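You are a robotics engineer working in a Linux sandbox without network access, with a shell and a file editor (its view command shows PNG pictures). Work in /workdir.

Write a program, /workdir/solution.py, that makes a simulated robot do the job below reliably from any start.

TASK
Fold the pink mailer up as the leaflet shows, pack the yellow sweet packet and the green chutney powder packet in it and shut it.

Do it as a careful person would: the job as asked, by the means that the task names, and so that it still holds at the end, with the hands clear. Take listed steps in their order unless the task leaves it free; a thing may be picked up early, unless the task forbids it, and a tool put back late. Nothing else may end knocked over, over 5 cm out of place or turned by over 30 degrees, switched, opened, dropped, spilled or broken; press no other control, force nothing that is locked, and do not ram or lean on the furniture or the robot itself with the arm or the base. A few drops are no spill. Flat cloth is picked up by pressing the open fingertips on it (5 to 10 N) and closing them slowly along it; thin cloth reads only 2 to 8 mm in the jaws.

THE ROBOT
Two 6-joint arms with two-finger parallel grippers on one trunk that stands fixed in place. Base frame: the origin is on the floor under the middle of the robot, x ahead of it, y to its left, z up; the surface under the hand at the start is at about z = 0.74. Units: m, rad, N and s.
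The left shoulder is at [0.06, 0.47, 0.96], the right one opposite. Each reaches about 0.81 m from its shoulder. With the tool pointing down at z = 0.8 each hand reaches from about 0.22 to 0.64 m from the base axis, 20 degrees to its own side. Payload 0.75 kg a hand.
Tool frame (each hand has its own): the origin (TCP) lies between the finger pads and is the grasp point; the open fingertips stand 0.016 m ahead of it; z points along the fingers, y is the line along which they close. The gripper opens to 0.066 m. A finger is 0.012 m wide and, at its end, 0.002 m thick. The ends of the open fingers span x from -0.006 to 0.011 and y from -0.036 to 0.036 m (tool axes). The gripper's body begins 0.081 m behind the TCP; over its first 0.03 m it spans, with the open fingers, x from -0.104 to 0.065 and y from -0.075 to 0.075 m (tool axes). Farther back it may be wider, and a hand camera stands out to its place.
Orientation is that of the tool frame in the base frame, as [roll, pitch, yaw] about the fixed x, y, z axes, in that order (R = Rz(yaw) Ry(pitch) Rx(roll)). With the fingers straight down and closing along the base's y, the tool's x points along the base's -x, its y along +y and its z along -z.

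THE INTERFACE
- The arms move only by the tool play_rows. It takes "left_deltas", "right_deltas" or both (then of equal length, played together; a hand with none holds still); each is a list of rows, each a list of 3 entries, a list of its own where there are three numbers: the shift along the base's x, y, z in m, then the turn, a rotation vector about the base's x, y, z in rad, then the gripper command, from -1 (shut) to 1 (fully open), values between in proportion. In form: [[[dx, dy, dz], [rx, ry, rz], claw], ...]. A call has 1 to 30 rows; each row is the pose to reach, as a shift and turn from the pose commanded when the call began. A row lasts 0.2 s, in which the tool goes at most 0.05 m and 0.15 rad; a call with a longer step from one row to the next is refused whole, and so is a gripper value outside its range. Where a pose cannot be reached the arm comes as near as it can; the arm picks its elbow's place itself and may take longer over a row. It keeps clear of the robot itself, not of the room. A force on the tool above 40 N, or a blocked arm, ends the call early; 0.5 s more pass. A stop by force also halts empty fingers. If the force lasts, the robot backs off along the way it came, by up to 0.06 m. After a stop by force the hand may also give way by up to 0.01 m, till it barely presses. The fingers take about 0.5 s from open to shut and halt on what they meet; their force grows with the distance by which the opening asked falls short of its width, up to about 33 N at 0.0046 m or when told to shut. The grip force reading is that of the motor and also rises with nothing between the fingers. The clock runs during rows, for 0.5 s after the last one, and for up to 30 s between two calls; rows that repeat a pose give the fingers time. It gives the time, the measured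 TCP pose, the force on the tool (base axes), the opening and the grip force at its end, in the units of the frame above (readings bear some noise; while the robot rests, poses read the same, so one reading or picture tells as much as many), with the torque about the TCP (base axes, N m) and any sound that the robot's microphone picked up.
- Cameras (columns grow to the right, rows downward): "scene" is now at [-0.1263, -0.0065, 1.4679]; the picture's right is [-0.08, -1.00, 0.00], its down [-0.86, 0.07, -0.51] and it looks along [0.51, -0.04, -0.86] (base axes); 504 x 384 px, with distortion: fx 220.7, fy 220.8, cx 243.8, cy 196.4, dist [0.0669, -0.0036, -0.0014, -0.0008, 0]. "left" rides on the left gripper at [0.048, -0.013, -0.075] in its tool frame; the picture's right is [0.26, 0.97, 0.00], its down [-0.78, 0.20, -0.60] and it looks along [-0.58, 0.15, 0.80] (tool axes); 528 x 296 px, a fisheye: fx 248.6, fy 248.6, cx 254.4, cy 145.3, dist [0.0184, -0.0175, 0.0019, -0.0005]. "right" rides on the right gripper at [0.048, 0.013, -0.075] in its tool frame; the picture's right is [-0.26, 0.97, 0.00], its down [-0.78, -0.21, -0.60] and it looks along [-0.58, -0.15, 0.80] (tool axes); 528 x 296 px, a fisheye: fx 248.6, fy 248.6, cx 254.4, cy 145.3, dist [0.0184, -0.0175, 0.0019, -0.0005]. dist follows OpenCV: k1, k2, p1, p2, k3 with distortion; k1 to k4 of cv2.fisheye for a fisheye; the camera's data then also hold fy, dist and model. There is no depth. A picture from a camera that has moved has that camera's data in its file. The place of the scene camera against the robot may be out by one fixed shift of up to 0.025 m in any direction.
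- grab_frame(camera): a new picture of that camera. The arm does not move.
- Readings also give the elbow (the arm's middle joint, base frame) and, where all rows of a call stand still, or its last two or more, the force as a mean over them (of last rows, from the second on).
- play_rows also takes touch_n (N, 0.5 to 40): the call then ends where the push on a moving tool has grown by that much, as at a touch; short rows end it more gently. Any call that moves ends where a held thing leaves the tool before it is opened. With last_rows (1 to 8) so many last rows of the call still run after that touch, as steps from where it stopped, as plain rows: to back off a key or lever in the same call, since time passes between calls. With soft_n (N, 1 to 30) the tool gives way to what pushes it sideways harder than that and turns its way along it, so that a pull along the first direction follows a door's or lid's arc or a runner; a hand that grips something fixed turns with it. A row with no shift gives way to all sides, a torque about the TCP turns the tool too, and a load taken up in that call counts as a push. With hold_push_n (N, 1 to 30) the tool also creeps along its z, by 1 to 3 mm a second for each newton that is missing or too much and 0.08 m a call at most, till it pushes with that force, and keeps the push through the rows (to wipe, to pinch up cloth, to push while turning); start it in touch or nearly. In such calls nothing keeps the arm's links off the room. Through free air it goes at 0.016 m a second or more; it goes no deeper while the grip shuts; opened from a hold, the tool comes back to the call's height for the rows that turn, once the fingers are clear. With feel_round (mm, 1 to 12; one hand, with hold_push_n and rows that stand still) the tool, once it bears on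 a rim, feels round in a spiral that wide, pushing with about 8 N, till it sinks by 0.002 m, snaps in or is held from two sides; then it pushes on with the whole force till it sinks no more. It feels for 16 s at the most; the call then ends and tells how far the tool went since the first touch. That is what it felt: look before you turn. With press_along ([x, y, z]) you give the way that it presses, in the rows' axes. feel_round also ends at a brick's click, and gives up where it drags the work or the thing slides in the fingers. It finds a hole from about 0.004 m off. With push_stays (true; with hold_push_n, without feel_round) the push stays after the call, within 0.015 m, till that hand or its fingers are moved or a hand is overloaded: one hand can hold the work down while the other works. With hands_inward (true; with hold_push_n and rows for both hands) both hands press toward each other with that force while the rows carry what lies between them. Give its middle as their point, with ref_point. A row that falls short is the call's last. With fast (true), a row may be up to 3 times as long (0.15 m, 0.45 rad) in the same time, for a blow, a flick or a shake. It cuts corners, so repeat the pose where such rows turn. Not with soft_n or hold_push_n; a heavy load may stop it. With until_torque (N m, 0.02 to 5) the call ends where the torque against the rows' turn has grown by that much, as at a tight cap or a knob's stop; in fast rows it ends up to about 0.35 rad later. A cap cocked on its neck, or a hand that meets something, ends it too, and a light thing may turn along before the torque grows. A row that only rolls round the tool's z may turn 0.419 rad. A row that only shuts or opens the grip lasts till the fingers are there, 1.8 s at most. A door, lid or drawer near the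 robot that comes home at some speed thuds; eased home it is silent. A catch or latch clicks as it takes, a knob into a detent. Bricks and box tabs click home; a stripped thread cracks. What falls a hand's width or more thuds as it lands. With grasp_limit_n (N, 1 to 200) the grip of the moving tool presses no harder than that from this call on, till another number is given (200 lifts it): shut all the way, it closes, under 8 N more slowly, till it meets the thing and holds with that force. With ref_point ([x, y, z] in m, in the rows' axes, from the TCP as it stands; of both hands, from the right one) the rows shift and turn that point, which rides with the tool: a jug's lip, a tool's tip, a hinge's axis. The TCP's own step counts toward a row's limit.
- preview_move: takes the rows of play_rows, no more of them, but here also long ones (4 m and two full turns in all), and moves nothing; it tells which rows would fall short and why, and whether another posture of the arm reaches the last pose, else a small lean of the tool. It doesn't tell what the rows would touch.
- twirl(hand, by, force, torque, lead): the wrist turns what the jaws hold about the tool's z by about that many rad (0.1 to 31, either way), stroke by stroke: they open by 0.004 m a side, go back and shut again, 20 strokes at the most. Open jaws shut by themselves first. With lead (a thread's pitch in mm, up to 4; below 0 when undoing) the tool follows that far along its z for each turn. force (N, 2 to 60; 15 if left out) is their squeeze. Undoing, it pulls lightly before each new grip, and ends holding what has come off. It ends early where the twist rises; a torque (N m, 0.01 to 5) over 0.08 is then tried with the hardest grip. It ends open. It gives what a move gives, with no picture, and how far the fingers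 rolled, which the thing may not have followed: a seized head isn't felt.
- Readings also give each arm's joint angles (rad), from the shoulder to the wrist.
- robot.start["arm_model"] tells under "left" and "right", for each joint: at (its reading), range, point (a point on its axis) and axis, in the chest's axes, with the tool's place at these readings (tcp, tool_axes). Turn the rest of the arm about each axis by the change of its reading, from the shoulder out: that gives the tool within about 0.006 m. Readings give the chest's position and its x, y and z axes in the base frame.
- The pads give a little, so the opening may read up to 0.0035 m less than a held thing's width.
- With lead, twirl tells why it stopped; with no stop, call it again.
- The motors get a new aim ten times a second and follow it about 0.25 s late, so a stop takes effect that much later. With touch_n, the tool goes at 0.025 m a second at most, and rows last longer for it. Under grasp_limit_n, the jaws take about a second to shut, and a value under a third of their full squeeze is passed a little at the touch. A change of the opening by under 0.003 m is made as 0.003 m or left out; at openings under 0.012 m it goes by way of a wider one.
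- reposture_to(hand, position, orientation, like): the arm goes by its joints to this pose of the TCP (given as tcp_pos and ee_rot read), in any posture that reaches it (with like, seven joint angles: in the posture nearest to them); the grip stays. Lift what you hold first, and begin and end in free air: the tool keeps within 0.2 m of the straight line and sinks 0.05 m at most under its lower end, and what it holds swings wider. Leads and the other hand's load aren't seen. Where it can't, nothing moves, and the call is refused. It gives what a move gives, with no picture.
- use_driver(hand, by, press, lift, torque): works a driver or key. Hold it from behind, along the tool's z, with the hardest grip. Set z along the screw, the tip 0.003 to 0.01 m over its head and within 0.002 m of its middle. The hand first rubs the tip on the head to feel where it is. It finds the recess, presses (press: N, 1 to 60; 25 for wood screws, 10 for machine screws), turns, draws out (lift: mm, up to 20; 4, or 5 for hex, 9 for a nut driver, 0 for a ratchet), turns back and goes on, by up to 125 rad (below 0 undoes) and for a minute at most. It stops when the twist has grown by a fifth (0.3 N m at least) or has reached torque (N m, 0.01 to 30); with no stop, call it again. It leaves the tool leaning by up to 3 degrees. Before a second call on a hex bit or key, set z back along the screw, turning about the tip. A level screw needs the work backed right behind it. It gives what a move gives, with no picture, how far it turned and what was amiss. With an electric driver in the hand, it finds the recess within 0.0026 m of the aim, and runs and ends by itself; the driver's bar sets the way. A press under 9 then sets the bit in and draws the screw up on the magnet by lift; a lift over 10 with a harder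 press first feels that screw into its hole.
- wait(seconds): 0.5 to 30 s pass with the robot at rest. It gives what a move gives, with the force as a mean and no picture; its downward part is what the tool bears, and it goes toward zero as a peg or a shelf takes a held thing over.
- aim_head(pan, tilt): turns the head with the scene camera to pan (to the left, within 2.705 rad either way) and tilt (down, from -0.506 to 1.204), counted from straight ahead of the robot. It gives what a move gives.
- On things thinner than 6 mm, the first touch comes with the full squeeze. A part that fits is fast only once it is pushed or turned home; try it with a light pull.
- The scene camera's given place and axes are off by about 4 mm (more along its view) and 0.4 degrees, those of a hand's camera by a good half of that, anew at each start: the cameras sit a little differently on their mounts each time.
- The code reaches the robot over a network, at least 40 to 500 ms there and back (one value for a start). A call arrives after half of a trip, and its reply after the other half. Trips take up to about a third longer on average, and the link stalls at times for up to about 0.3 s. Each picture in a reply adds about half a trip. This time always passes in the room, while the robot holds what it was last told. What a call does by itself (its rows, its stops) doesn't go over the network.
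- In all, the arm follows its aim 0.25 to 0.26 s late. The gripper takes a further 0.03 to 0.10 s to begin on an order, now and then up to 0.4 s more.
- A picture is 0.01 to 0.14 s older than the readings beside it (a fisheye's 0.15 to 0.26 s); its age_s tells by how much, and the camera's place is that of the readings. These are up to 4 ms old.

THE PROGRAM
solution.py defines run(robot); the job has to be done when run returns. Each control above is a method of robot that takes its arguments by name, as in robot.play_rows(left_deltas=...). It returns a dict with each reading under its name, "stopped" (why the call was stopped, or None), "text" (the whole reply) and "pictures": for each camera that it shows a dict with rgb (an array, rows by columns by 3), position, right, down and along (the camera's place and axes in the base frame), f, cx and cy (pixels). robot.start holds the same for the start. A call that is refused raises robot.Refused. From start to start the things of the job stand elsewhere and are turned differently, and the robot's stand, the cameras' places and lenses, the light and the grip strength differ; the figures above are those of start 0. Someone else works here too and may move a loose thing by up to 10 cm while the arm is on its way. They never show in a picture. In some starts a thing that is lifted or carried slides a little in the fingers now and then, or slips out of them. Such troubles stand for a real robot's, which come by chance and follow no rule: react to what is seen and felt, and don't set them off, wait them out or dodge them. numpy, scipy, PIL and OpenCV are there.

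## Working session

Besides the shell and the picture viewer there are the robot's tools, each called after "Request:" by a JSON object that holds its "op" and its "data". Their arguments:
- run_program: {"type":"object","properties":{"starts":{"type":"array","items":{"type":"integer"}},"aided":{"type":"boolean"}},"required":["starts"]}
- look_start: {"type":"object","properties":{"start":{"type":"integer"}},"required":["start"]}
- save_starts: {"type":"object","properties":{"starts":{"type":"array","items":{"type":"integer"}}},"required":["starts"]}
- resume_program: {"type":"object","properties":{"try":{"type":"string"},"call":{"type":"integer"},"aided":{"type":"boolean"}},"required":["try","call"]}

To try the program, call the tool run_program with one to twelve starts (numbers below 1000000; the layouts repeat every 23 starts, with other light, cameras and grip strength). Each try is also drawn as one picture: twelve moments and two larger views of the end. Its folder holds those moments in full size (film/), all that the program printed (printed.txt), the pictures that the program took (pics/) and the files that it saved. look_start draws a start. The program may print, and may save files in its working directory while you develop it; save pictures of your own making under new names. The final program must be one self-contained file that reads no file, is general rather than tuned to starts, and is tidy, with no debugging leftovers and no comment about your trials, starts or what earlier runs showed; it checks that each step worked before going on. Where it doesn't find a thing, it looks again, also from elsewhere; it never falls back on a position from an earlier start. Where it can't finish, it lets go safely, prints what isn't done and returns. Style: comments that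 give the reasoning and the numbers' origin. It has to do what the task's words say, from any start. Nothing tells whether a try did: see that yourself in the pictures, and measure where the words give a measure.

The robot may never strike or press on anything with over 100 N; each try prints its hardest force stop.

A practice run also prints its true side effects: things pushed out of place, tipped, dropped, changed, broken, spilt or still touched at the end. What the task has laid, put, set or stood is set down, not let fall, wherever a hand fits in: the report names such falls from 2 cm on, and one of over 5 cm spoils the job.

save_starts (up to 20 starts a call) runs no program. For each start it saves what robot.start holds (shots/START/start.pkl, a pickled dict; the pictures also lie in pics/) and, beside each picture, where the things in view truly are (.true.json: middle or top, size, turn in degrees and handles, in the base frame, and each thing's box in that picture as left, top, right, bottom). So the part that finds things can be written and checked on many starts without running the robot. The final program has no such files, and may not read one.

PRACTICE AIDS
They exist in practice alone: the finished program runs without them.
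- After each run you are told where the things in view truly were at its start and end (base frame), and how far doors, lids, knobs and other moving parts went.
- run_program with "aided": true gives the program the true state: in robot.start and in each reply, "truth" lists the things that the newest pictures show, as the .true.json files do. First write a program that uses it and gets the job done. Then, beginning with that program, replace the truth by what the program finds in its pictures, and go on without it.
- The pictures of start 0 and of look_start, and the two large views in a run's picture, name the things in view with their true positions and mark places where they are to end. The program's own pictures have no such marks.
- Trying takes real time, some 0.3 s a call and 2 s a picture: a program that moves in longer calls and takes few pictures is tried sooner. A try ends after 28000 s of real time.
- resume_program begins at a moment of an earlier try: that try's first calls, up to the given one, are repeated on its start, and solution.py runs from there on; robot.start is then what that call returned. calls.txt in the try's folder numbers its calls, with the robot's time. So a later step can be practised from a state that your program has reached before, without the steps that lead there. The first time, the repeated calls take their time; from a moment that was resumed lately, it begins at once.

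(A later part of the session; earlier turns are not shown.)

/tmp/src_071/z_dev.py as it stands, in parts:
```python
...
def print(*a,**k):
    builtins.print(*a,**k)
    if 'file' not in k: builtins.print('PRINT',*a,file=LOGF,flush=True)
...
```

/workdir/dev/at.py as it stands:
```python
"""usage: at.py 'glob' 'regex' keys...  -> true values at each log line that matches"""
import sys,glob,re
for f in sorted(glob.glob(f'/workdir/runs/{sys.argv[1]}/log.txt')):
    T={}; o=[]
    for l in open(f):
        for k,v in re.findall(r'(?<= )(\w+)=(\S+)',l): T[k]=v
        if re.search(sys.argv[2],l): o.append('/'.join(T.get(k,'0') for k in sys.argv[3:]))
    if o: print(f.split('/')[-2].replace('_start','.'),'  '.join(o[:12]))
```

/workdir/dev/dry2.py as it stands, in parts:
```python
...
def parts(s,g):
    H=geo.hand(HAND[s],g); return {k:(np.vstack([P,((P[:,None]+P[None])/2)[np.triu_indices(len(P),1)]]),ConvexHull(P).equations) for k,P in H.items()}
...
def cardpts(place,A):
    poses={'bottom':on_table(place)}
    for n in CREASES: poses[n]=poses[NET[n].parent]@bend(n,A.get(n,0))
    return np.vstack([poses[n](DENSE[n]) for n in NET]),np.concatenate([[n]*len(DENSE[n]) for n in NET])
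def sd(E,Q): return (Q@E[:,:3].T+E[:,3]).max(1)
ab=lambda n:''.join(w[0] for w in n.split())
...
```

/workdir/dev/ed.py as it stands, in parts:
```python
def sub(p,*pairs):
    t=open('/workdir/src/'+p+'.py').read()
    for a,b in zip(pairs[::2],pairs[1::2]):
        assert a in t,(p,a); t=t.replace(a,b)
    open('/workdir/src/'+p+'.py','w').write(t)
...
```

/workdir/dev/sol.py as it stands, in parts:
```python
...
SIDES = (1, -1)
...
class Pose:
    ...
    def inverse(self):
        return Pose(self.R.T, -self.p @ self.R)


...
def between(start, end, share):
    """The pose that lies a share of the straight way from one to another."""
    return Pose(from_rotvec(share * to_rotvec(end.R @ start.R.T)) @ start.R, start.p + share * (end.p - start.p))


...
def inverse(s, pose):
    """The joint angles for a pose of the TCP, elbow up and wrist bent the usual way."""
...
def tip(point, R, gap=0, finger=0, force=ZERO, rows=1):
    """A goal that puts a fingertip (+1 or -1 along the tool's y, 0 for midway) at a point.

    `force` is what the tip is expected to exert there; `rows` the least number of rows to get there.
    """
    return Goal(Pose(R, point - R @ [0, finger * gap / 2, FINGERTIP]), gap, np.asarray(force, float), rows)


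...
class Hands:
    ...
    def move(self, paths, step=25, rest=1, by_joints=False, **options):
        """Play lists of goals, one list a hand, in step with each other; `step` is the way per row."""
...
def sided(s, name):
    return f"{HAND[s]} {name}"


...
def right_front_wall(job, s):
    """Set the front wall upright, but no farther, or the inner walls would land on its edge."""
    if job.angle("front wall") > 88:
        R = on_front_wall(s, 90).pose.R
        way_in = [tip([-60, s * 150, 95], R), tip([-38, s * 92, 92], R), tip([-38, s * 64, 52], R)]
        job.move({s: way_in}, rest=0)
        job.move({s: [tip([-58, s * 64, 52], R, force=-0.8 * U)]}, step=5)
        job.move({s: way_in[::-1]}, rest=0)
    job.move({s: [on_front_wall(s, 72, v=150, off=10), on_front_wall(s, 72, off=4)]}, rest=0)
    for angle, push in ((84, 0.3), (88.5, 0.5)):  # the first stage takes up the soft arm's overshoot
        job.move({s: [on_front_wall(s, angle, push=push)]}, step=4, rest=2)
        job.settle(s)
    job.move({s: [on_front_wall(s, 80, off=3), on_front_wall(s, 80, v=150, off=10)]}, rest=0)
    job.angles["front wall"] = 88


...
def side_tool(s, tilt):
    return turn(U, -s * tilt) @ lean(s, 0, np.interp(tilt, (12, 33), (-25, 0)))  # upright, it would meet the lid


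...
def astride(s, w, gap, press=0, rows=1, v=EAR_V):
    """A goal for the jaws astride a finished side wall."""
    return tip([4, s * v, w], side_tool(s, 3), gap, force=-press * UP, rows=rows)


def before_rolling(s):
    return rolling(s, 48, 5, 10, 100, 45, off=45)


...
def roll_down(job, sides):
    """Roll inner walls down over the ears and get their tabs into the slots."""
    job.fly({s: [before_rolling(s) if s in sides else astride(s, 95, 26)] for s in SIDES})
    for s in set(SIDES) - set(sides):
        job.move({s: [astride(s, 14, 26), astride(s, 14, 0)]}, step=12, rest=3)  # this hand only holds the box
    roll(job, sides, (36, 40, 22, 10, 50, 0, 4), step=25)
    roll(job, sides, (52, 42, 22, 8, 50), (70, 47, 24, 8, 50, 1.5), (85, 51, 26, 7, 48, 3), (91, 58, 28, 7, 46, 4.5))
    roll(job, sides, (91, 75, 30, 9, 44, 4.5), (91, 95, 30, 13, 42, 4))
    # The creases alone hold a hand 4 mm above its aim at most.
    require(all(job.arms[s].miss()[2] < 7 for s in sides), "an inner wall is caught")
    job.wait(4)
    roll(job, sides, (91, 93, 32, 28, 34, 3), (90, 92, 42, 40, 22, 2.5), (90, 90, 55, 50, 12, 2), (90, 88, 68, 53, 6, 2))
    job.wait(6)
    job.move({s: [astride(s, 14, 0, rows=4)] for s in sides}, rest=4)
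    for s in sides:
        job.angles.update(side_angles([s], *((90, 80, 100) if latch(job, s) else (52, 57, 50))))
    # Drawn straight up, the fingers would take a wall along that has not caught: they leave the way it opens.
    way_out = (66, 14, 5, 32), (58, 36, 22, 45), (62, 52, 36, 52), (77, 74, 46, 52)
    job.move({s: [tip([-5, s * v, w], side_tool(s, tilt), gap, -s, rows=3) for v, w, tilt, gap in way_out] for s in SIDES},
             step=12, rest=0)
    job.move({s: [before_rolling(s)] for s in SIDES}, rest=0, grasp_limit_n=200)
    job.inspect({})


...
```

Request:
{"op": "resume_program", "data": {"try": "071_start44", "call": 232, "aided": true}}

```text
start 44: the program ran to its end; ended at 825 s after 162 calls; force stops 0; side effects: none; picture: runs/073_start44/film.png
truly, at the start (base frame, m): pink mailer middle [0.316, -0.042, 0.741], turned -107.0 degrees; yellow sweet packet middle [0.407, 0.278, 0.751], turned 99.0 degrees; pink mailer inside top [0.32, -0.043, 0.743], turned -107.0 degrees; green chutney powder packet middle [0.38, -0.278, 0.749], turned -154.0 degrees; pink mailer right outer wall middle [0.281, -0.159, 0.741], turned to -0.0 degrees (shut 90.0, open 0.0); pink mailer right back ear middle [0.367, -0.174, 0.741], turned to 0.0 degrees (shut 90.0, open 0.0); pink mailer right wall top middle [0.271, -0.193, 0.741], turned to 0.0 degrees (shut 90.0, open 0.0); pink mailer left inner wall middle [0.371, 0.142, 0.741], turned to 0.0 degrees (shut 90.0, open 0.0); pink mailer left wall top middle [0.361, 0.109, 0.741], turned to 0.0 degrees (shut 90.0, open 0.0); pink mailer left outer wall middle [0.351, 0.075, 0.741], turned to -0.0 degrees (shut 90.0, open 0.0); pink mailer right inner wall middle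 [0.261, -0.225, 0.741], turned to 0.0 degrees (shut 90.0, open 0.0); pink mailer left front ear middle [0.266, 0.091, 0.741], turned to -0.0 degrees (shut 90.0, open 0.0); pink mailer back wall middle [0.401, -0.067, 0.741], turned to -0.0 degrees (shut 90.0, open 0.0); pink mailer right front ear middle [0.201, -0.125, 0.741], turned to -0.0 degrees (shut 90.0, open 0.0); pink mailer right lid wing middle [0.454, -0.19, 0.741], turned to 0.0 degrees (shut 90.0, open 0.0); pink mailer left back ear middle [0.432, 0.041, 0.741], turned to 0.0 degrees (shut 90.0, open 0.0)
truly, at the end (base frame, m): pink mailer middle [0.412, -0.004, 0.741], turned -98.0 degrees; yellow sweet packet middle [0.595, 0.278, 0.751], turned 0.0 degrees; pink mailer inside top [0.416, -0.005, 0.743], turned -98.0 degrees; green chutney powder packet middle [0.596, -0.303, 0.749], turned 0.0 degrees; pink mailer right lid wing middle [0.454, -0.114, 0.86], turned to 0.8 degrees (shut 90.0, open 0.0); pink mailer left lid wing middle [0.48, 0.089, 0.86], turned to 8.6 degrees (shut 90.0, open 0.0); pink mailer right wall top middle [0.399, -0.091, 0.805], turned to 88.9 degrees (shut 90.0, open 0.0); pink mailer left wall top middle [0.424, 0.082, 0.804], turned to 91.5 degrees (shut 90.0, open 0.0); pink mailer right outer wall middle [0.399, -0.095, 0.773], turned to 89.6 degrees (shut 90.0, open 0.0); pink mailer left outer wall middle [0.425, 0.086, 0.773], turned to 89.6 degrees (shut 90.0, open 0.0); pink mailer right inner wall middle [0.4, -0.088, 0.774], turned to 90.7 degrees (shut 90.0, open 0.0); pink mailer right front ear middle [0.368, -0.087, 0.772], turned to 89.5 degrees (shut 90.0, open 0.0); pink mailer left front ear middle [0.393, 0.087, 0.772], turned to 89.5 degrees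 (shut 90.0, open 0.0); pink mailer left inner wall middle [0.424, 0.079, 0.773], turned to 87.8 degrees (shut 90.0, open 0.0); pink mailer tuck flap middle [0.469, -0.013, 0.942], turned to 0.0 degrees (shut 90.0, open 0.0); pink mailer lid middle [0.469, -0.013, 0.859], turned to 0.3 degrees (shut 90.0, open 0.0)
truly, parts that move: pink mailer right outer wall turns from 90 (shut) to 0 (open) degrees: -0 at the start, -0.1 to 90.6 on the way, 89.6 at the end; pink mailer right back ear turns from 90 (shut) to 0 (open) degrees: 0 at the start, -53.8 to 150.4 on the way, 89.5 at the end; pink mailer right wall top turns from 90 (shut) to 0 (open) degrees: 0 at the start, 0 to 99.3 on the way, 88.9 at the end; pink mailer left inner wall turns from 90 (shut) to 0 (open) degrees: 0 at the start, 0 to 107.5 on the way, 87.8 at the end; pink mailer left wall top turns from 90 (shut) to 0 (open) degrees: 0 at the start, 0 to 98.2 on the way, 91.5 at the end; pink mailer left outer wall turns from 90 (shut) to 0 (open) degrees: -0 at the start, -0.1 to 90.5 on the way, 89.6 at the end; pink mailer right inner wall turns from 90 (shut) to 0 (open) degrees: 0 at the start, 0 to 108.1 on the way, 90.7 at the end; pink mailer left front ear turns from 90 (shut) to 0 (open) degrees: -0 at the start, -57.3 to 151.9 on the way, 89.5 at the end
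Trying to fold the right ears: the front wall leans.
paused at 13 394
```

```bash
cd /workdir && sed -n '/right_front_wall/,/== 9/p' runs/073_start44/log.txt | cut -c1-200 | head -40; sed -n '/roll_down:2/,$p' runs/073_start44/log.txt | cut -c1-200
```

```text
251 right_front_wall:3 L(-14,19,3) e(-1,-1,1) F23 g0 R(-83,-71,51) e(0,-1,1) F4 g0 lwt=0
252 right_front_wall:4 L(-14,19,3) e(-1,-1,1) F21 g0 R(-59,-72,57) e(3,-2,1) F5 g0 fw=92
253 right_front_wall:5 L(-14,19,3) e(-1,-1,1) F24 g0 R(-81,-150,53) e(1,0,0) F4 g0 
254 fold_ears:22 L(-35,58,113) e(0,-2,3) F4 g0 bw=75 M=(391,-3,2)
255 inspect:3 L(-9,215,150) e(1,0,0) F3 g66 R(-10,-215,149) e(0,0,-1) F3 g66 
259 LOOK (391.5,-2.3,2.0) err(0.1,0.7,0.3) bw74 l0 f1 lw9 rw1 lbe93 rbe90 fw92 rfe91 lfe93 mis 2/22411 2/23590 387/6069 1.5s 
PRINT Trying to fold the right ears: the front wall leans.
260 relax:5 L(-11,216,150) e(0,0,-0) F1 g66 R(-14,-215,148) e(0,-1,-0) F1 g66 
261 step_aside:3 L(-78,406,250) e(0,1,-0) F1 g66 R(-105,-396,252) e(0,-2,2) F1 g66 
263 inspect:3 L(-11,217,149) e(-1,2,-1) F4 g66 R(-10,-215,150) e(0,0,0) F3 g66 
267 LOOK (391.5,-2.5,2.0) err(0.0,0.5,0.2) bw75 l-0 f1 lw9 rw-0 lbe90 rbe90 fw92 rfe95/92 lfe95/90 mis 3/22724 0/23297 390/6071 1.5s 
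268 fold_ears:4 L(-20,24,93) e(0,-1,-2) F5 g0 R(-88,-176,90) e(2,-1,-0) F1 g0 
269 hold:2 L(-16,20,14) e(-2,0,-0) F4 g0 
270 hold:3 L(-14,19,4) e(0,-1,2) F20 g0 
271 LOOK (390.1,-2.4,2.0) err(-1.3,0.6,0.3) bw76 l-0 f2 lw7 rw-2 lbe98/91 rbe92 fw92 rfe96/92 lfe98/90 mis 389/4921 0.1s 
272 right_front_wall:5 L(-13,19,4) e(0,-1,2) F19 g0 R(-36,-63,54) e(2,1,2) F6 g0 
273 right_front_wall:6 L(-13,19,4) e(0,-1,2) F20 g0 R(-57,-61,55) e(1,3,3) F3 g0 rfe=91 fw=77
274 right_front_wall:7 L(-13,19,4) e(0,-1,2) F22 g0 R(-58,-151,97) e(2,-1,2) F3 g0 rfe=84 fw=79
275 right_front_wall:8 L(-13,19,4) e(0,-1,2) F21 g0 R(-84,-71,50) e(-1,-1,-0) F3 g0 
276 right_front_wall:10 L(-13,19,4) e(0,-1,2) F20 g0 R(-67,-71,55) e(1,-1,0) F3 g0 fw=86
277 settle:14 L(-13,19,4) e(0,-1,2) F22 g0 R(-67,-71,54) e(2,-1,-1) F2 g0 fw=87
278 settle:14 L(-13,19,4) e(0,-1,2) F21 g0 R(-68,-70,57) e(0,0,2) F3 g0 
279 settle:14 L(-13,19,4) e(0,0,2) F22 g0 R(-68,-70,55) e(0,0,-1) F4 g0 
280 right_front_wall:10 L(-13,19,3) e(0,0,1) F21 g0 R(-63,-70,55) e(1,0,-1) F4 g0 fw=89
281 settle:14 L(-13,19,3) e(0,0,1) F21 g0 R(-63,-71,56) e(1,-1,-0) F5 g0 fw=90
282 settle:14 L(-13,19,3) e(0,0,1) F22 g0 R(-63,-70,57) e(1,0,1) F3 g0 
283 settle:14 L(-13,19,3) e(0,0,1) F22 g0 R(-65,-70,56) e(-1,0,-0) F2 g0 
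284 right_front_wall:12 L(-13,19,3) e(0,0,1) F22 g0 R(-81,-149,52) e(2,1,-1) F3 g0 
285 fold_ears:22 L(-34,57,112) e(1,-3,2) F5 g0 M=(392,-4,2)
286 inspect:3 L(-10,215,151) e(0,0,1) F4 g66 R(-11,-216,149) e(-1,-1,-1) F2 g66 
290 LOOK (392.5,-3.4,2.1) err(0.0,0.6,0.4) bw75 l-0 f1 lw9 rw0 lbe92 rbe90 fw89 rfe87/84 lfe94/90 mis 3/22731 1/23711 386/6068 1.4s 
== 9 raise the right side @290 t=577
359 roll_down:2 L(-1,240,103) e(-1,-1,-2) F2 g48 R(1,-242,105) e(1,-1,0) F2 g48 
360 roll_down:5 L(1,163,35) e(1,1,-2) F3 g48 R(-1,-163,37) e(-1,0,-1) F4 g48 
361 roll_down:6 L(0,94,51) e(0,1,-1) F9 g48 R(0,-97,50) e(0,-3,-3) F10 g48 row=90 rwt=72 liw=32 lwt=63 low=90 riw=11 lw=9 M=(393,-6,2)
362 roll_down:7 L(4,84,47) e(4,1,-0) F7 g28 R(4,-85,49) e(4,-2,1) F8 g28 rwt=99 liw=50 lwt=85 low=87 riw=20 lfe=89 lbe=89 M=(394,-6,2)
363 wait 4 rfe=90
364 roll_down:11 L(2,79,16) e(2,2,1) F4 g32 R(4,-81,16) e(4,-4,1) F5 g32 liw=63 lwt=98 low=89 riw=60 bw=88 M=(394,-7,2)
365 wait 6 
366 roll_down:13 L(5,86,17) e(1,-2,3) F9 g9 R(7,-87,17) e(3,1,3) F6 g9 rwt=72 liw=108 lwt=73 low=90 riw=108 lfe=90 bw=87 lbe=90 fw=87 M=(397,-6,2)
367 latch:4 L(5,86,17) e(1,-2,3) F5 g9 liw=107
  >> heard: click, click
368 latch:5 L(6,85,7) e(2,-2,1) F15 g9 liw=100 lwt=81
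369 latch:6 L(7,86,10) e(3,-2,3) F3 g18 rwt=74 liw=98 riw=106 tilt=1
370 latch:4 R(8,-87,17) e(4,1,3) F4 g9 M=(398,-5,2)
  >> heard: click, click
371 latch:5 R(7,-86,5) e(3,1,-1) F11 g9 rwt=80 riw=100 bw=89 fw=89 M=(399,-5,2)
372 latch:6 R(7,-87,9) e(3,1,2) F4 g18 rwt=81 riw=99 M=(399,-6,2)
373 roll_down:18 L(-5,94,54) e(0,-1,-1) F4 g51 R(-4,-95,54) e(1,0,-1) F4 g52 rw=1 M=(410,0,-8)
374 roll_down:20 L(0,240,102) e(0,-1,-2) F3 g48 R(1,-242,105) e(1,-1,0) F4 g50 
375 inspect:3 L(-11,214,149) e(-1,-1,-1) F2 g66 R(-10,-215,150) e(0,0,-0) F1 g64 
379 LOOK (410.1,1.0,-7.9) err(-0.3,1.0,0.1) bw89 l1 f1 lw10 rw1 lbe95/90 rbe82/90 fw88 rfe85/90 lfe96/90 row88 rwt79 riw100 low88 lwt75/81 liw100 mis 11/17952 6/12184 429/3983 1.6s 
380 press_home:5 L(-2,82,100) e(-2,-2,-0) F4 g0 
381 press_home:6 L(1,82,72) e(1,-2,0) F1 g0 
382 press_home:7 L(0,85,66) e(0,0,0) F19 g0 liw=88 lwt=92 tilt=3
383 press_home:8 L(-2,83,101) e(-2,-1,-0) F3 g0 M=(409,2,-7)
384 press_home:9 L(-9,216,150) e(1,1,-0) F3 g66 
385 press_home:5 R(-4,-84,99) e(-4,1,-1) F4 g0 
386 press_home:6 R(-2,-83,71) e(-2,2,-1) F1 g0 
387 press_home:7 R(-2,-83,65) e(-2,1,-1) F16 g0 rwt=90 riw=91 M=(408,2,-7) tilt=1
388 press_home:8 R(-2,-83,101) e(-2,2,-0) F2 g0 rwt=89 M=(408,-1,-8)
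389 press_home:9 R(-7,-216,151) e(3,-1,1) F3 g66 
390 inspect:3 L(-9,215,151) e(1,0,1) F4 g66 R(-8,-216,151) e(2,-1,1) F4 g66 
394 LOOK (408.6,-0.4,-8.1) err(0.2,0.6,-0.1) bw89 l0 f1 lw9 rw1 lbe95/90 rbe81/90 fw89 rfe85/90 lfe96/90 row88 rwt84/89 riw100/91 low89 lwt78/92 liw90 mis 4/13912 2/15506 421/3980 1.6s 
== 13 pack the left packet @394 t=824
PRINT paused at 13 394
```

```bash
cd /workdir && python3 dev/at.py '07[13]_start*' 'latch:6 |roll_down:1[68] L\(-?[0-9]+,9' M lwt rwt; python3 dev/dry2.py "[(390,0,0),(399,-6,2)]" 12 12
```

```text
071.45 (398,6,1)/81/73  (399,5,-1)/81/81  (389,6,-1)/81/81
071.46 (395,4,1)/80/73  (397,4,1)/80/81  (389,5,-0)/80/81
071.48 (396,2,1)/80/74  (396,2,1)/80/81  (389,7,-3)/80/81
071.51 (394,1,2)/81/73  (396,1,1)/81/81  (389,5,-1)/81/81
071.52 (398,4,1)/81/73  (399,3,1)/81/81  (395,9,-2)/81/81
071.53 (394,-7,2)/80/73  (394,-8,1)/80/81  (387,-7,0)/80/81
071.55 (393,9,0)/80/74  (394,9,-0)/80/81  (386,12,-0)/80/81
071.56 (397,57,0)/81/74  (399,58,-0)/81/81  (394,61,-2)/81/81
071.62 (397,2,1)/81/73  (397,2,0)/81/81  (388,2,0)/81/81
073.44 (397,-6,2)/81/74  (399,-6,2)/81/81  (410,0,-8)/81/81
```

```bash
cd /workdir && cat > /tmp/g.py <<'EOF'
import sys; sys.path.insert(0,'/workdir/dev')
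from dry2 import *
A={'back wall':88,'front wall':89,'left wing':10,'right wing':1}
for s in SIDES:
    for n,a in (('outer wall',90),('wall top',81),('inner wall',100),('front ear',90),('back ear',90)): A[sided(s,n)]=a
C,names=cardpts([0,0,0],A)
def chk(s,goals):
    for a,b in zip(goals,goals[1:]):
        for t in (0.25,0.5,0.75,1):
            pose=between(a.pose,b.pose,t); S=parts(s,2*int((a.gap+t*(b.gap-a.gap))/2)); Cl=pose.inverse()(C)
            o=[]
            for k,(pts,E) in S.items():
                d=sd(E,Cl)
                if d.min()<8: o.append(f'{k}/{ab(names[d.argmin()])}:{d.min():.0f}')
            print(t,*o,end=' | ')
        print()
def wayout(s,way,u=-5): return [astride(s,7,18)]+[tip([u, s * v, w], side_tool(s, tilt), gap, -s) for v, w, tilt, gap in way]+[before_rolling(s)]
if __name__=='__main__':
  for s in SIDES: chk(s,wayout(s,((66, 14, 5, 32), (58, 36, 22, 45), (62, 52, 36, 52), (77, 74, 46, 52)))); print()
EOF
python3 /tmp/g.py; cat dev/geo.py | head -40
```

```text
0.25 f+/b:4 f-/fw:3 d405/lw:6 | 0.5 f+/low:5 f-/fw:2 d405/lw:8 | 0.75 f+/low:6 f-/fw:-0 | 1 f+/low:6 f-/fw:-2 | 
0.25 f+/low:6 f-/fw:2 d405/lw:5 | 0.5 f+/low:6 d405/lw:1 | 0.75 f+/low:6 d405/lw:2 | 1 f+/low:6 d405/lw:4 | 
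0.25 f+/low:7 d405/lw:4 | 0.5 f+/low:8 d405/lw:5 | 0.75 d405/lw:6 | 1 | 
0.25 | 0.5 | 0.75 | 1 | 
0.25 | 0.5 | 0.75 | 1 | 

0.25 f+/fw:3 f-/b:4 | 0.5 f+/fw:2 f-/row:5 | 0.75 f+/fw:-0 f-/row:6 | 1 f+/fw:-2 f-/row:6 | 
0.25 f+/fw:2 f-/row:6 | 0.5 f-/row:6 d405/rw:4 | 0.75 f-/row:6 d405/rw:2 | 1 f-/row:6 d405/rw:3 | 
0.25 f-/row:7 d405/rw:2 | 0.5 f-/row:8 d405/rw:3 | 0.75 d405/rw:4 | 1 d405/rw:6 | 
0.25 | 0.5 | 0.75 | 1 | 
0.25 | 0.5 | 0.75 | 1 | 

import numpy as np, cv2
from scipy.spatial import ConvexHull
from lib2 import *
def rect(u0,u1,v0,v1): return [(u0,v0),(u1,v0),(u1,v1),(u0,v1)]
PAN={'base':(None,None,None,rect(-56.5,56.5,-90.8,90.8)),
 'fw':('base',(-56.5,0),(-1,0),rect(-118.5,-56.5,-87.4,87.4)),'bw':('base',(56.5,0),(1,0),rect(56.5,119.7,-87.4,87.4)),
 'l':('bw',(119.7,0),(1,0),rect(119.7,229,-79.5,79.5)),'tf':('l',(229,0),(1,0),[(229,-75),(267,-74.5),(279,-69),(285.5,-57),(285.5,57),(279,69),(267,74.5),(229,75)])}
for k,s in (('l',1),('r',-1)):
    m=lambda P:[(u,v*s) for u,v in P]
    PAN[k+'fe']=('fw',(0,87.4*s),(0,s),m([(-59.5,87.4),(-117.5,87.4),(-117.5,112),(-102.5,137.5),(-61,137.5)]))
    PAN[k+'be']=('bw',(0,87.4*s),(0,s),m([(59.5,87.4),(117.5,87.4),(117,112),(102,137.5),(61,137.5)]))
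    PAN[k+'ow']=('base',(0,90.8*s),(0,s),m(rect(-58,58,90.8,153.8))); PAN[k+'wt']=(k+'ow',(0,153.8*s),(0,s),m(rect(-56,56,153.8,160.6)))
    PAN[k+'iw']=(k+'wt',(0,160.6*s),(0,s),m([(-53.8,160.6),(53.8,160.6),(52.3,220.3),(39,223),(-39,223),(-52.3,220.3)]))
    PAN[k+'lw']=('l',(0,79.5*s),(0,s),m([(121.5,79.5),(127,98),(137,112),(150,123.5),(167,131),(185,133.5),(203,132.5),(222,79.5)]))
def card(A):
    T={}; out={}
    for k,(par,h,d,P) in PAN.items():
        if par is None: T[k]=(np.eye(3),np.zeros(3))
        else:
            R=rot(np.cross([*d,0],UP),A.get(k,0)); h3=np.array([*h,1.3]); R0,t0=T[par]; T[k]=(R0@R,R0@(h3-R@h3)+t0)
        out[k]=np.c_[np.array(P),np.full(len(P),1.3)]@T[k][0].T+T[k][1]
    return out
def dense(P,step=4):
    c=P.mean(0); Q=[]
    for a,b in zip(P,np.roll(P,-1,0)):
        n=int(np.linalg.norm(b-a)/step*1.5)+1; e=a+(b-a)*np.arange(n)[:,None]/n; m=int(np.linalg.norm(e-c,axis=1).max()/step)+1
        Q.append((e[None]+(c-e)[None]*(np.arange(m)/m)[:,None,None]).reshape(-1,3))
    return np.vstack(Q)
def box(x,y,z): return np.array([[a,b,c] for a in x for b in y for c in z],float)
def hand(h,g):
    H={}
    for s,n in ((1,'f+'),(-1,'f-')):
        H[n]=np.array([[x*sx+1,s*(g/2+y),z] for z,x,ys in ((16,6,(0,2)),(-25,20,(4,20)),(-45,29,(6,24)),(-55,26,(7,25)),(-81,22,(7,25))) for y in ys for sx in (1,-1)])
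    H['rail']=box((-25,20),(-75,75),(-105,-81)); y=-13*SIDE[h]; H['cam']=box((20,64),(y-10,y+10),(-97,-74))
    H['mot']=box((-40,22),(-25,25),(-165,-105)); H['d405']=np.array([[x,y,z] for x,z in ((-104,-97),(-66,-112),(-114,-122),(-78,-139),(-40,-134),(-40,-118)) for y in (-24,24)],float)
    H['wr']=box((-35,35),(-35,35),(-228,-165)); return H
def solids(h,p,R,g,M):
    S={k:P@R.T+p*1000 for k,P in hand(h,g*1000).items()}
    pw,Rw=M[0]+M[1]@p,M[1]@R; q=ik(h,pw,Rw); A=Rz(-SIDE[h]*q[0]); R4=A@Ry(q[1]+q[2]); el=shoulder(h)+A@Ry(q[1])@[0.0595,0,0.3]
    S['arm']=((box((-25,25),(-30,30),(0,300))/1000@R4.T+el)-M[0])@M[1]*1000
```

```bash
cd /workdir && cat > /tmp/g2.py <<'EOF'
import sys; sys.path.insert(0,'/tmp')
from g import *
def wo(s,way): return [astride(s,7,18)]+[tip([u, s * v, w], side_tool(s, tilt), gap, -s) for u, v, w, tilt, gap in way]+[before_rolling(s)]
for s in SIDES: chk(s,wo(s,((0, 66, 14, 5, 32), (-13, 58, 36, 22, 45), (-14, 62, 52, 36, 52), (-10, 77, 74, 46, 52)))); print()
EOF
python3 /tmp/g2.py
```

```text
0.25 f+/b:5 f-/fw:5 d405/lw:5 | 0.5 f+/low:5 f-/fw:4 d405/lw:5 | 0.75 f+/low:6 f-/fw:3 d405/lw:6 | 1 f+/low:6 f-/fw:3 d405/lw:7 | 
0.25 f+/low:6 f-/fw:4 d405/lw:4 | 0.5 f+/low:6 f-/fw:7 d405/lw:2 | 0.75 f+/low:6 d405/lw:2 | 1 f+/low:6 d405/lw:3 | 
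0.25 f+/low:7 d405/lw:3 | 0.5 f+/low:8 d405/lw:3 | 0.75 d405/lw:4 | 1 d405/lw:6 | 
0.25 | 0.5 | 0.75 | 1 | 
0.25 | 0.5 | 0.75 | 1 | 

0.25 f+/fw:5 f-/b:5 | 0.5 f+/fw:4 f-/row:5 | 0.75 f+/fw:3 f-/row:6 | 1 f+/fw:3 f-/row:6 | 
0.25 f+/fw:4 f-/row:6 | 0.5 f+/fw:7 f-/row:6 d405/rw:6 | 0.75 f-/row:6 d405/rw:2 | 1 f-/row:6 d405/rw:2 | 
0.25 f-/row:7 d405/rw:1 | 0.5 f-/row:8 d405/rw:1 | 0.75 d405/rw:2 | 1 d405/rw:4 | 
0.25 | 0.5 | 0.75 | 1 | 
0.25 | 0.5 | 0.75 | 1 | 
```

```bash
cd /workdir && cat > /tmp/g2.py <<'EOF'
import sys; sys.path.insert(0,'/tmp')
from g import *
def wo(s,way): return [astride(s,7,18)]+[tip([u, s * v, w], side_tool(s, tilt), gap, -s) for u, v, w, tilt, gap in way]+[before_rolling(s)]
for s in SIDES: chk(s,wo(s,((-1, 66, 16, 5, 32), (-8, 58, 44, 19, 45), (-8, 62, 62, 36, 52), (-5, 77, 78, 46, 52)))); print()
EOF
python3 /tmp/g2.py; sed -n '/roll_down:1[0-9] /,+3p' runs/070_start*/log.txt | cut -c1-200 | head -40
```

```text
0.25 f+/b:5 f-/fw:5 d405/lw:5 | 0.5 f+/low:5 f-/fw:4 d405/lw:6 | 0.75 f+/low:6 f-/fw:3 d405/lw:7 | 1 f+/low:6 f-/fw:2 | 
0.25 f+/low:6 f-/fw:5 d405/lw:7 | 0.5 f+/low:7 d405/lw:7 | 0.75 f+/low:6 | 1 f+/low:7 | 
0.25 f+/low:8 | 0.5 | 0.75 | 1 | 
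0.25 | 0.5 | 0.75 | 1 | 
0.25 | 0.5 | 0.75 | 1 | 

0.25 f+/fw:5 f-/b:5 | 0.5 f+/fw:4 f-/row:5 | 0.75 f+/fw:3 f-/row:6 | 1 f+/fw:2 f-/row:6 | 
0.25 f+/fw:5 f-/row:6 | 0.5 f-/row:7 | 0.75 f-/row:6 | 1 f-/row:7 | 
0.25 f-/row:8 | 0.5 | 0.75 | 1 | 
0.25 | 0.5 | 0.75 | 1 | 
0.25 | 0.5 | 0.75 | 1 | 
```

```bash
cd /workdir && cat > /tmp/e.py <<'EOF'
import sys; sys.path.insert(0,'/workdir/dev')
from ed import *
sub('i_body','''    way_out = (66, 14, 5, 32), (58, 36, 22, 45), (62, 52, 36, 52), (77, 74, 46, 52)
    job.move({s: [tip([-5, s * v, w], side_tool(s, tilt), gap, -s, rows=3) for v, w, tilt, gap in way_out] for s in SIDES},
             step=12, rest=0)
''','''    way_out = (-1, 66, 16, 5, 32), (-8, 58, 44, 19, 45), (-8, 62, 62, 36, 52), (-5, 77, 78, 46, 52)
    job.move({s: [tip([u, s * v, w], side_tool(s, tilt), gap, -s, rows=3) for u, v, w, tilt, gap in way_out]
              for s in SIDES}, step=12, rest=0)
''','((84, 0.3), (88.5, 0.5))','((83, 0.3), (87.5, 0.5))','tip([-58, s * 64, 52], R, force=-0.8 * U)','tip([-56, s * 64, 52], R, force=-0.6 * U)')
EOF
python3 /tmp/e.py; cat src/d_see.py src/e_eyes.py
```

```text
# ------------------------------------------------------------------------------------ seeing

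TOP_CELLS = grid(np.arange(280, 800, 4), np.arange(-600, 600, 4), 0)


def reported_pose(picture):
    axes = np.column_stack([picture["right"], picture["down"], picture["along"]])
    return Pose(Rotation.from_matrix(axes).as_matrix(), from_base(picture["position"]))


def sample(image, pixels, order=0):
    return map_coordinates(image, [pixels[..., 1], pixels[..., 0]], order=order)


def grow(mask, pixels):
    """A mask widened, or for a negative number narrowed, by so many pixels."""
    disc = cv2.getStructuringElement(cv2.MORPH_ELLIPSE, (2 * abs(pixels) + 1,) * 2)
    return (cv2.dilate if pixels > 0 else cv2.erode)(mask.astype(np.uint8), disc).astype(bool)


class View:
    """A picture sorted into colours, with its camera's pose and how far (mm, rad) that may be off."""

    def __init__(self, picture, pose, slack):
        self.picture, self.pose, self.slack = picture, pose, np.repeat(slack, 3)
        rgb = cv2.GaussianBlur(picture["rgb"].astype(np.float32) + 4, (0, 0), 0.8)
        red, green, blue = np.moveaxis(rgb / np.percentile(rgb, 90), 2, 0)
        # Log ratios hardly change with the light. Magenta: card 0.35, greys 0, wood -0.18.
        # Bluish: wood -0.3, the yellow packet -1.1, or -0.7 where it shines.
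        reddish, bluish = np.log(red / green), np.log(blue / green)
        magenta = reddish + bluish
        self.masks = {
            "pink": (magenta > 0.16) & (reddish > 0.1) & (red > 0.3),
            "yellow": (bluish < -0.6) & (reddish > 0) & (red > 0.3),
            "green": (reddish < -0.25) & (bluish < 0) & (green > 0.2),
            "wood": (magenta < 0.03) & (reddish > 0) & (-0.6 < bluish) & (bluish < -0.18) & (red > 0.45),
        }
        self.lit = green > 0.55  # the robot is black: an edge against it is no outline of the thing
        self.reddish = reddish
        self.pinkness = red + blue - 1.9 * green  # linear and nil on wood, so blur does not move its edges

    def project(self, points):
        x, y, z = np.moveaxis(self.pose.inverse()(points), -1, 0)
        k = self.picture["dist"]
        if self.picture["model"] == "fisheye":
            radius = np.hypot(x, y) + 1e-9
            theta = np.minimum(np.arctan2(radius, z), 1.6)
            a, b = np.array([x, y]) * theta * np.polyval([*k[3::-1], 1], theta**2) / radius
        else:
            x, y = np.clip([x / z, y / z], -2, 2)
            r2 = x * x + y * y
            scale = np.polyval([k[4], k[1], k[0], 1], r2)
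            a = x * scale + 2 * k[2] * x * y + k[3] * (r2 + 2 * x * x)
            b = y * scale + 2 * k[3] * x * y + k[2] * (r2 + 2 * y * y)
        lens = self.picture
        return np.stack([lens["cx"] + lens["f"] * a, lens["cy"] + lens["fy"] * b], axis=-1)

    @cached_property
    def edges(self):
        """Where pink borders on a lit background: sub-pixel points and outward normals."""
        slopes = [cv2.Sobel(self.pinkness, cv2.CV_32F, *way) for way in ((1, 0), (0, 1))]
        steep = np.hypot(*slopes)
        rows, columns = np.nonzero(cv2.Canny(*[(1000 * g).astype(np.int16) for g in slopes], 200, 350, None, True))
        points = np.column_stack([columns, rows]).astype(float)
        normals = -np.column_stack([g[rows, columns] for g in slopes]) / steep[rows, columns, None]
        before, at, after = (sample(steep, points + d * normals, 1) for d in (-1, 0, 1))
        peak = (before - after) / np.minimum(2 * (before - 2 * at + after), -1e-6)
        points += np.clip(peak, -1, 1)[:, None] * normals
        beyond = (self.lit | self.masks["wood"]) & ~self.masks["pink"]
        good = sample(self.masks["pink"], points - 2 * normals) & sample(beyond, points + 3 * normals)
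        return points[good], normals[good]

    @cached_property
    def cut_edges(self):
        """How clearly each pixel lies on a cut edge of the card, which shows as a thin grey line on the pink."""
        return cv2.morphologyEx(cv2.GaussianBlur(self.reddish, (0, 0), 1), cv2.MORPH_BLACKHAT, np.ones((9, 9), np.uint8))

    @cached_property
    def background(self):
        """Where there is surely no card. From the head, grey proves nothing: the robot's platform may hide card."""
        if self.picture["model"] != "fisheye":
            return self.masks["wood"]
        things = self.masks["pink"] | self.masks["yellow"] | self.masks["green"]
        return self.masks["wood"] | (self.lit & ~grow(things, 2))

    def draw(self, faces):
        """The area that faces cover, and their rims in pixels (of the side that the camera sees)."""
        area = np.zeros(self.lit.shape, np.uint8)
        rims = [self.project(points + np.sign((self.pose.p - points[0]) @ half) * half) for points, half in faces]
        for pixels in rims:
            cv2.fillPoly(area, [np.round(8 * pixels).astype(np.int32)], 1, shift=3)
        return area.astype(bool), rims

    def match(self, faces, reach):
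        """Pair the faces' silhouette with edges up to `reach` mm away: indices, normals and gaps in pixels."""
        area, rims = self.draw(faces)
        pixels = np.vstack(rims)
        along = np.vstack([np.roll(r, -1, axis=0) - np.roll(r, 1, axis=0) for r in rims])
        normals = along[:, ::-1] * [1, -1] / (norm(along)[:, None] + 1e-9)
        area = grow(grow(area, 2), -2)
        outward = sample(area, pixels - 2 * normals).astype(int) - sample(area, pixels + 2 * normals)
        shown = (pixels > 3).all(axis=1) & (pixels < np.array(area.shape[::-1]) - 4).all(axis=1)
        points, edge_normals = self.edges
        index = np.flatnonzero((outward != 0) & shown & (len(points) > 0))
        if not len(index):
            return index, np.zeros((0, 2)), np.zeros(0), np.zeros(0)
        pixels, normals = pixels[index], (normals * outward[:, None])[index]
        scale = self.picture["f"] / norm(np.vstack([p for p, _ in faces])[index] - self.pose.p)
        limit = reach * scale + 1.5
        weight = 1.5 * np.median(limit)  # of a difference in direction against one in place
        _, near = cKDTree(np.c_[points, weight * edge_normals]).query(np.c_[pixels, weight * normals])
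        good = (norm(points[near] - pixels) < limit) & ((edge_normals[near] * normals).sum(axis=1) > 0.8)
        gaps = ((points[near] - pixels) * normals).sum(axis=1)
        # An edge is good to 0.4 px and the model to 1 mm; far ones count less, as likely mismatches.
        trust = 1 / np.hypot(0.4, scale) / np.hypot(1, 3 * gaps / limit)**2
        return index[good], normals[good], gaps[good], trust[good]

    def misfit(self, faces):
        """Pixels that speak against the faces being there, and pixels that speak for it."""
        area, _ = self.draw(faces)
        seen = self.masks["pink"]
        _, patches = cv2.connectedComponents(seen.astype(np.uint8))
        joined = seen & np.isin(patches, np.unique(patches[grow(area, -2)]))
        against = (grow(area, -1) & self.background) | (joined & self.lit & ~grow(area, 1))
        return against.sum(), (area & seen).sum()

    def share_astray(self, faces):
        """The share of the faces that falls on background."""
        area = grow(self.draw(faces)[0], -1)
        return (area & self.background).sum() / (1 + (area & self.lit).sum())

    def pink_at(self, points):
        """+1 where points fall on pink, -1 on wood, 0 where something else hides them."""
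        return sample(self.masks["pink"].astype(np.float32) - self.masks["wood"], self.project(points))

    def search_card(self, angles):
        """The card's place to about 10 mm: of those where it falls on pink, the one that explains the pink best."""
        def cost(place):
            return np.subtract(*self.misfit(card_faces(place, angles)))

        points = np.vstack([0.8 * p + 0.2 * p.mean(axis=0) for p, _ in card_faces(ZERO, angles)])[::7]
        shifts = grid(np.arange(160, 520, 12), np.arange(-240, 241, 12), 0).reshape(-1, 3)
        yaws = np.arange(-60, 61, 5)
        scores = np.ravel([self.pink_at(points @ turn(UP, yaw).T + shifts[:, None]).sum(axis=1) for yaw in yaws])
        places = np.vstack([shifts + [0, 0, yaw] for yaw in yaws])
        return min(places[np.argsort(-scores)[:200]], key=cost)

    def search_turn(self, place):
        """Correct the camera's turn, roughly, by the flat blank at a known place."""
        cells = grid(np.arange(-180, 350, 14), np.arange(-280, 281, 14), 0).reshape(-1, 3)
        inside = np.any([Delaunay(part.corners).find_simplex(cells[:, :2]) >= 0 for part in NET.values()], axis=0)
        rays, steps = on_table(place)(cells) - self.pose.p, np.radians(np.arange(-15, 16, 2.5))
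        best = max((from_rotvec(vector) for vector in product(steps, repeat=3)),
                   key=lambda R: self.pink_at(self.pose.p + rays @ R) @ (inside - 0.5))
        self.pose = Pose(best @ self.pose.R, self.pose.p)

    def find_packet(self, packet):
        """A packet's place and the share of it that shows."""
        colour, length, width, height = packet
        cells = grid(np.arange(150, 720, 2), np.arange(-540, 540, 2), 0)
        # Both the foot and the top of a box lie within its silhouette, which cuts the side faces off.
        seen = grow(grow(self.masks[colour], 2), -2)
        footprint = sample(seen, self.project(cells)) & sample(seen, self.project(cells + height * UP))
        outlines, _ = cv2.findContours(footprint.astype(np.uint8), cv2.RETR_EXTERNAL, cv2.CHAIN_APPROX_NONE)
        if not outlines:
            return None, 0
        columns, rows = max(outlines, key=cv2.contourArea)[:, 0].T
        middle, sides, yaw = cv2.minAreaRect(cells[rows, columns, :2].astype(np.float32))
        shown = (sides[0] + 2) * (sides[1] + 2) / (length * width)
        return np.r_[middle, yaw if sides[0] > sides[1] else yaw - 90], shown if shown > 0.2 else 0

    def bare_table(self):
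        """Which of the `TOP_CELLS` are table top with nothing on it that stays there."""
        top = grow(grow(sample(np.any(list(self.masks.values()), axis=0), self.project(TOP_CELLS)), 3), -3)
        xs, ys = TOP_CELLS[:, 0, 0], TOP_CELLS[0, :, 1]
        for s in SIDES:
            # Wooden things beyond a side edge can only lengthen a row, so the short rows give that edge.
            edge = np.percentile([np.max(s * ys[row], initial=0) for row in top[xs < 520]], 20)
            top[:, s * ys > edge] = False
        return np.logical_and.accumulate(top, axis=0)  # the pictures on the leaflet are pink too


def fit(views, model, guess, spread, reaches):
    """Fit the outline of `model(x)` to the views by iterated closest edges, letting the cameras give a little.

    Returns x, and the covariance of x followed by six terms a view (shift and turn of its camera).
    The views' poses are corrected in place.
    """
    n = len(guess)
    spread = np.concatenate([spread, *[view.slack for view in views]])
    change = np.zeros(len(spread))
    poses = [view.pose for view in views]
    for reach in reaches:
        x = guess + change[:n]
        faces = model(x)
        points = np.vstack([p for p, _ in faces])
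        motion = np.zeros((len(points), 3, n))
        for i in range(n):
            motion[:, :, i] = (np.vstack([p for p, _ in model(x + 0.1 * np.eye(n)[i])]) - points) / 0.1
        system, wanted = [np.diag(1 / spread)], [-change / spread]
        for k, view in enumerate(views):
            index, normals, gaps, trust = view.match(faces, reach)
            at = points[index]
            slope = np.column_stack([((view.project(at + d) - view.project(at)) * normals).sum(axis=1)
                                     for d in np.eye(3)])
            block = np.zeros((len(index), len(spread)))
            block[:, :n] = np.einsum("pi,pij->pj", slope, motion[index])
            block[:, n + 6 * k:n + 6 * k + 6] = -np.c_[slope, np.cross(at - view.pose.p, slope)]
            trust = trust / max(1, reach / 4)  # while the pairs are rough, the guess counts for more
            system.append(block * trust[:, None])
            wanted.append(gaps * trust)
        system = np.vstack(system)
        covariance = np.linalg.inv(system.T @ system)
        change += covariance @ (system.T @ np.concatenate(wanted))
        for view, pose, own in zip(views, poses, change[n:].reshape(-1, 6)):
            view.pose = Pose(from_rotvec(own[3:]) @ pose.R, pose.p + own[:3])
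    return guess + change[:n], covariance


Sighting = namedtuple("Sighting", "s joints reported from_blank weights place")


class Eyes:
    """The three cameras (side 0 is the head's), calibrated together with the arms on the flat blank."""

    HEAD_SPREAD = np.repeat([15, 0.007], 3)

    def __init__(self, hands):
        self.robot, self.arms = hands.robot, hands.arms
        self.head_error = np.zeros(6)
        self.sightings, self.places = [], []

    def unknowns(self):
        return {0: self.head_error, 1: self.arms[1].errors, -1: self.arms[-1].errors}

    def camera(self, s, joints, reported, errors):
        return self.arms[s].camera(joints, reported, errors) if s else reported @ nudge(errors)

    def view(self, s=0):
        name = HAND.get(s, "scene")
        picture = self.robot.grab_frame(camera=name)["pictures"][name]
        pose = self.camera(s, s and self.arms[s].read, reported_pose(picture), self.unknowns()[s])
        # Calibrated, a hand's camera is good to about 1 mm and 0.25 degrees; the head does not move.
        return View(picture, pose, (1, 0.004) if s else (1, 0.0005))

    def forget_unsolved(self):
        self.sightings = [seen for seen in self.sightings if seen.place < len(self.places)]

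    def sight_blank(self, s, place):
        """Find a camera's pose from the outline of the flat blank, and keep it for the calibration."""
        view = self.view(s)
        view.slack = np.repeat([20, 0.06 if s else 0.007], 3)
        faces = card_faces(place, {})
        expected = view.pose
        for widely in (False, True):
            if widely:
                view.pose = expected
                view.search_turn(place)
            _, covariance = fit([view], lambda _: faces, np.zeros(0), [], (45, 35, 25, 18, 12, 8, 5, 3, 3, 2))
            against, agreeing = view.misfit(faces)
            if against < 0.04 * agreeing:
                break
        else:
            return False
        # Neighbouring edge points err together, and the joints have some play.
        covariance = 4 * covariance + np.diag(np.repeat([0.5, 0.002], 3)**2)
        self.sightings.append(Sighting(
            s, s and self.arms[s].read, reported_pose(view.picture), on_table(place).inverse() @ view.pose,
            np.linalg.cholesky(np.linalg.inv(covariance)).T, len(self.places)))
        return True

    def calibrate(self, place):
        """Solve for both arms, the head and each place of the blank at once; returns the latest place."""
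        self.places.append(place)
        spread = np.r_[self.HEAD_SPREAD, Arm.SPREAD, Arm.SPREAD]

        def unpack(x):
            head, left, right, places = np.split(x, np.cumsum([6, len(Arm.SPREAD), len(Arm.SPREAD)]))
            return {0: head, 1: left, -1: right}, places.reshape(-1, 3)

        def misses(x):
            errors, places = unpack(x)
            out = [x[:len(spread)] / spread]
            for seen in self.sightings:
                model = self.camera(seen.s, seen.joints, seen.reported, errors[seen.s])
                true = on_table(places[seen.place]) @ seen.from_blank
                miss = seen.weights @ np.r_[model.p - true.p, to_rotvec(model.R @ true.R.T)]
                out.append(miss / (1 + miss @ miss / 25)**0.25)  # one bad picture must not spoil the rest
            return np.concatenate(out)

        start = np.concatenate([*self.unknowns().values(), *self.places])
        scale = np.r_[spread, np.tile([10, 10, 2], len(self.places))]
        errors, places = unpack(least_squares(misses, start, x_scale=scale, ftol=1e-4).x)
        self.head_error, self.arms[1].errors, self.arms[-1].errors = errors.values()
        self.places = list(places)
        return self.places[-1]
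```

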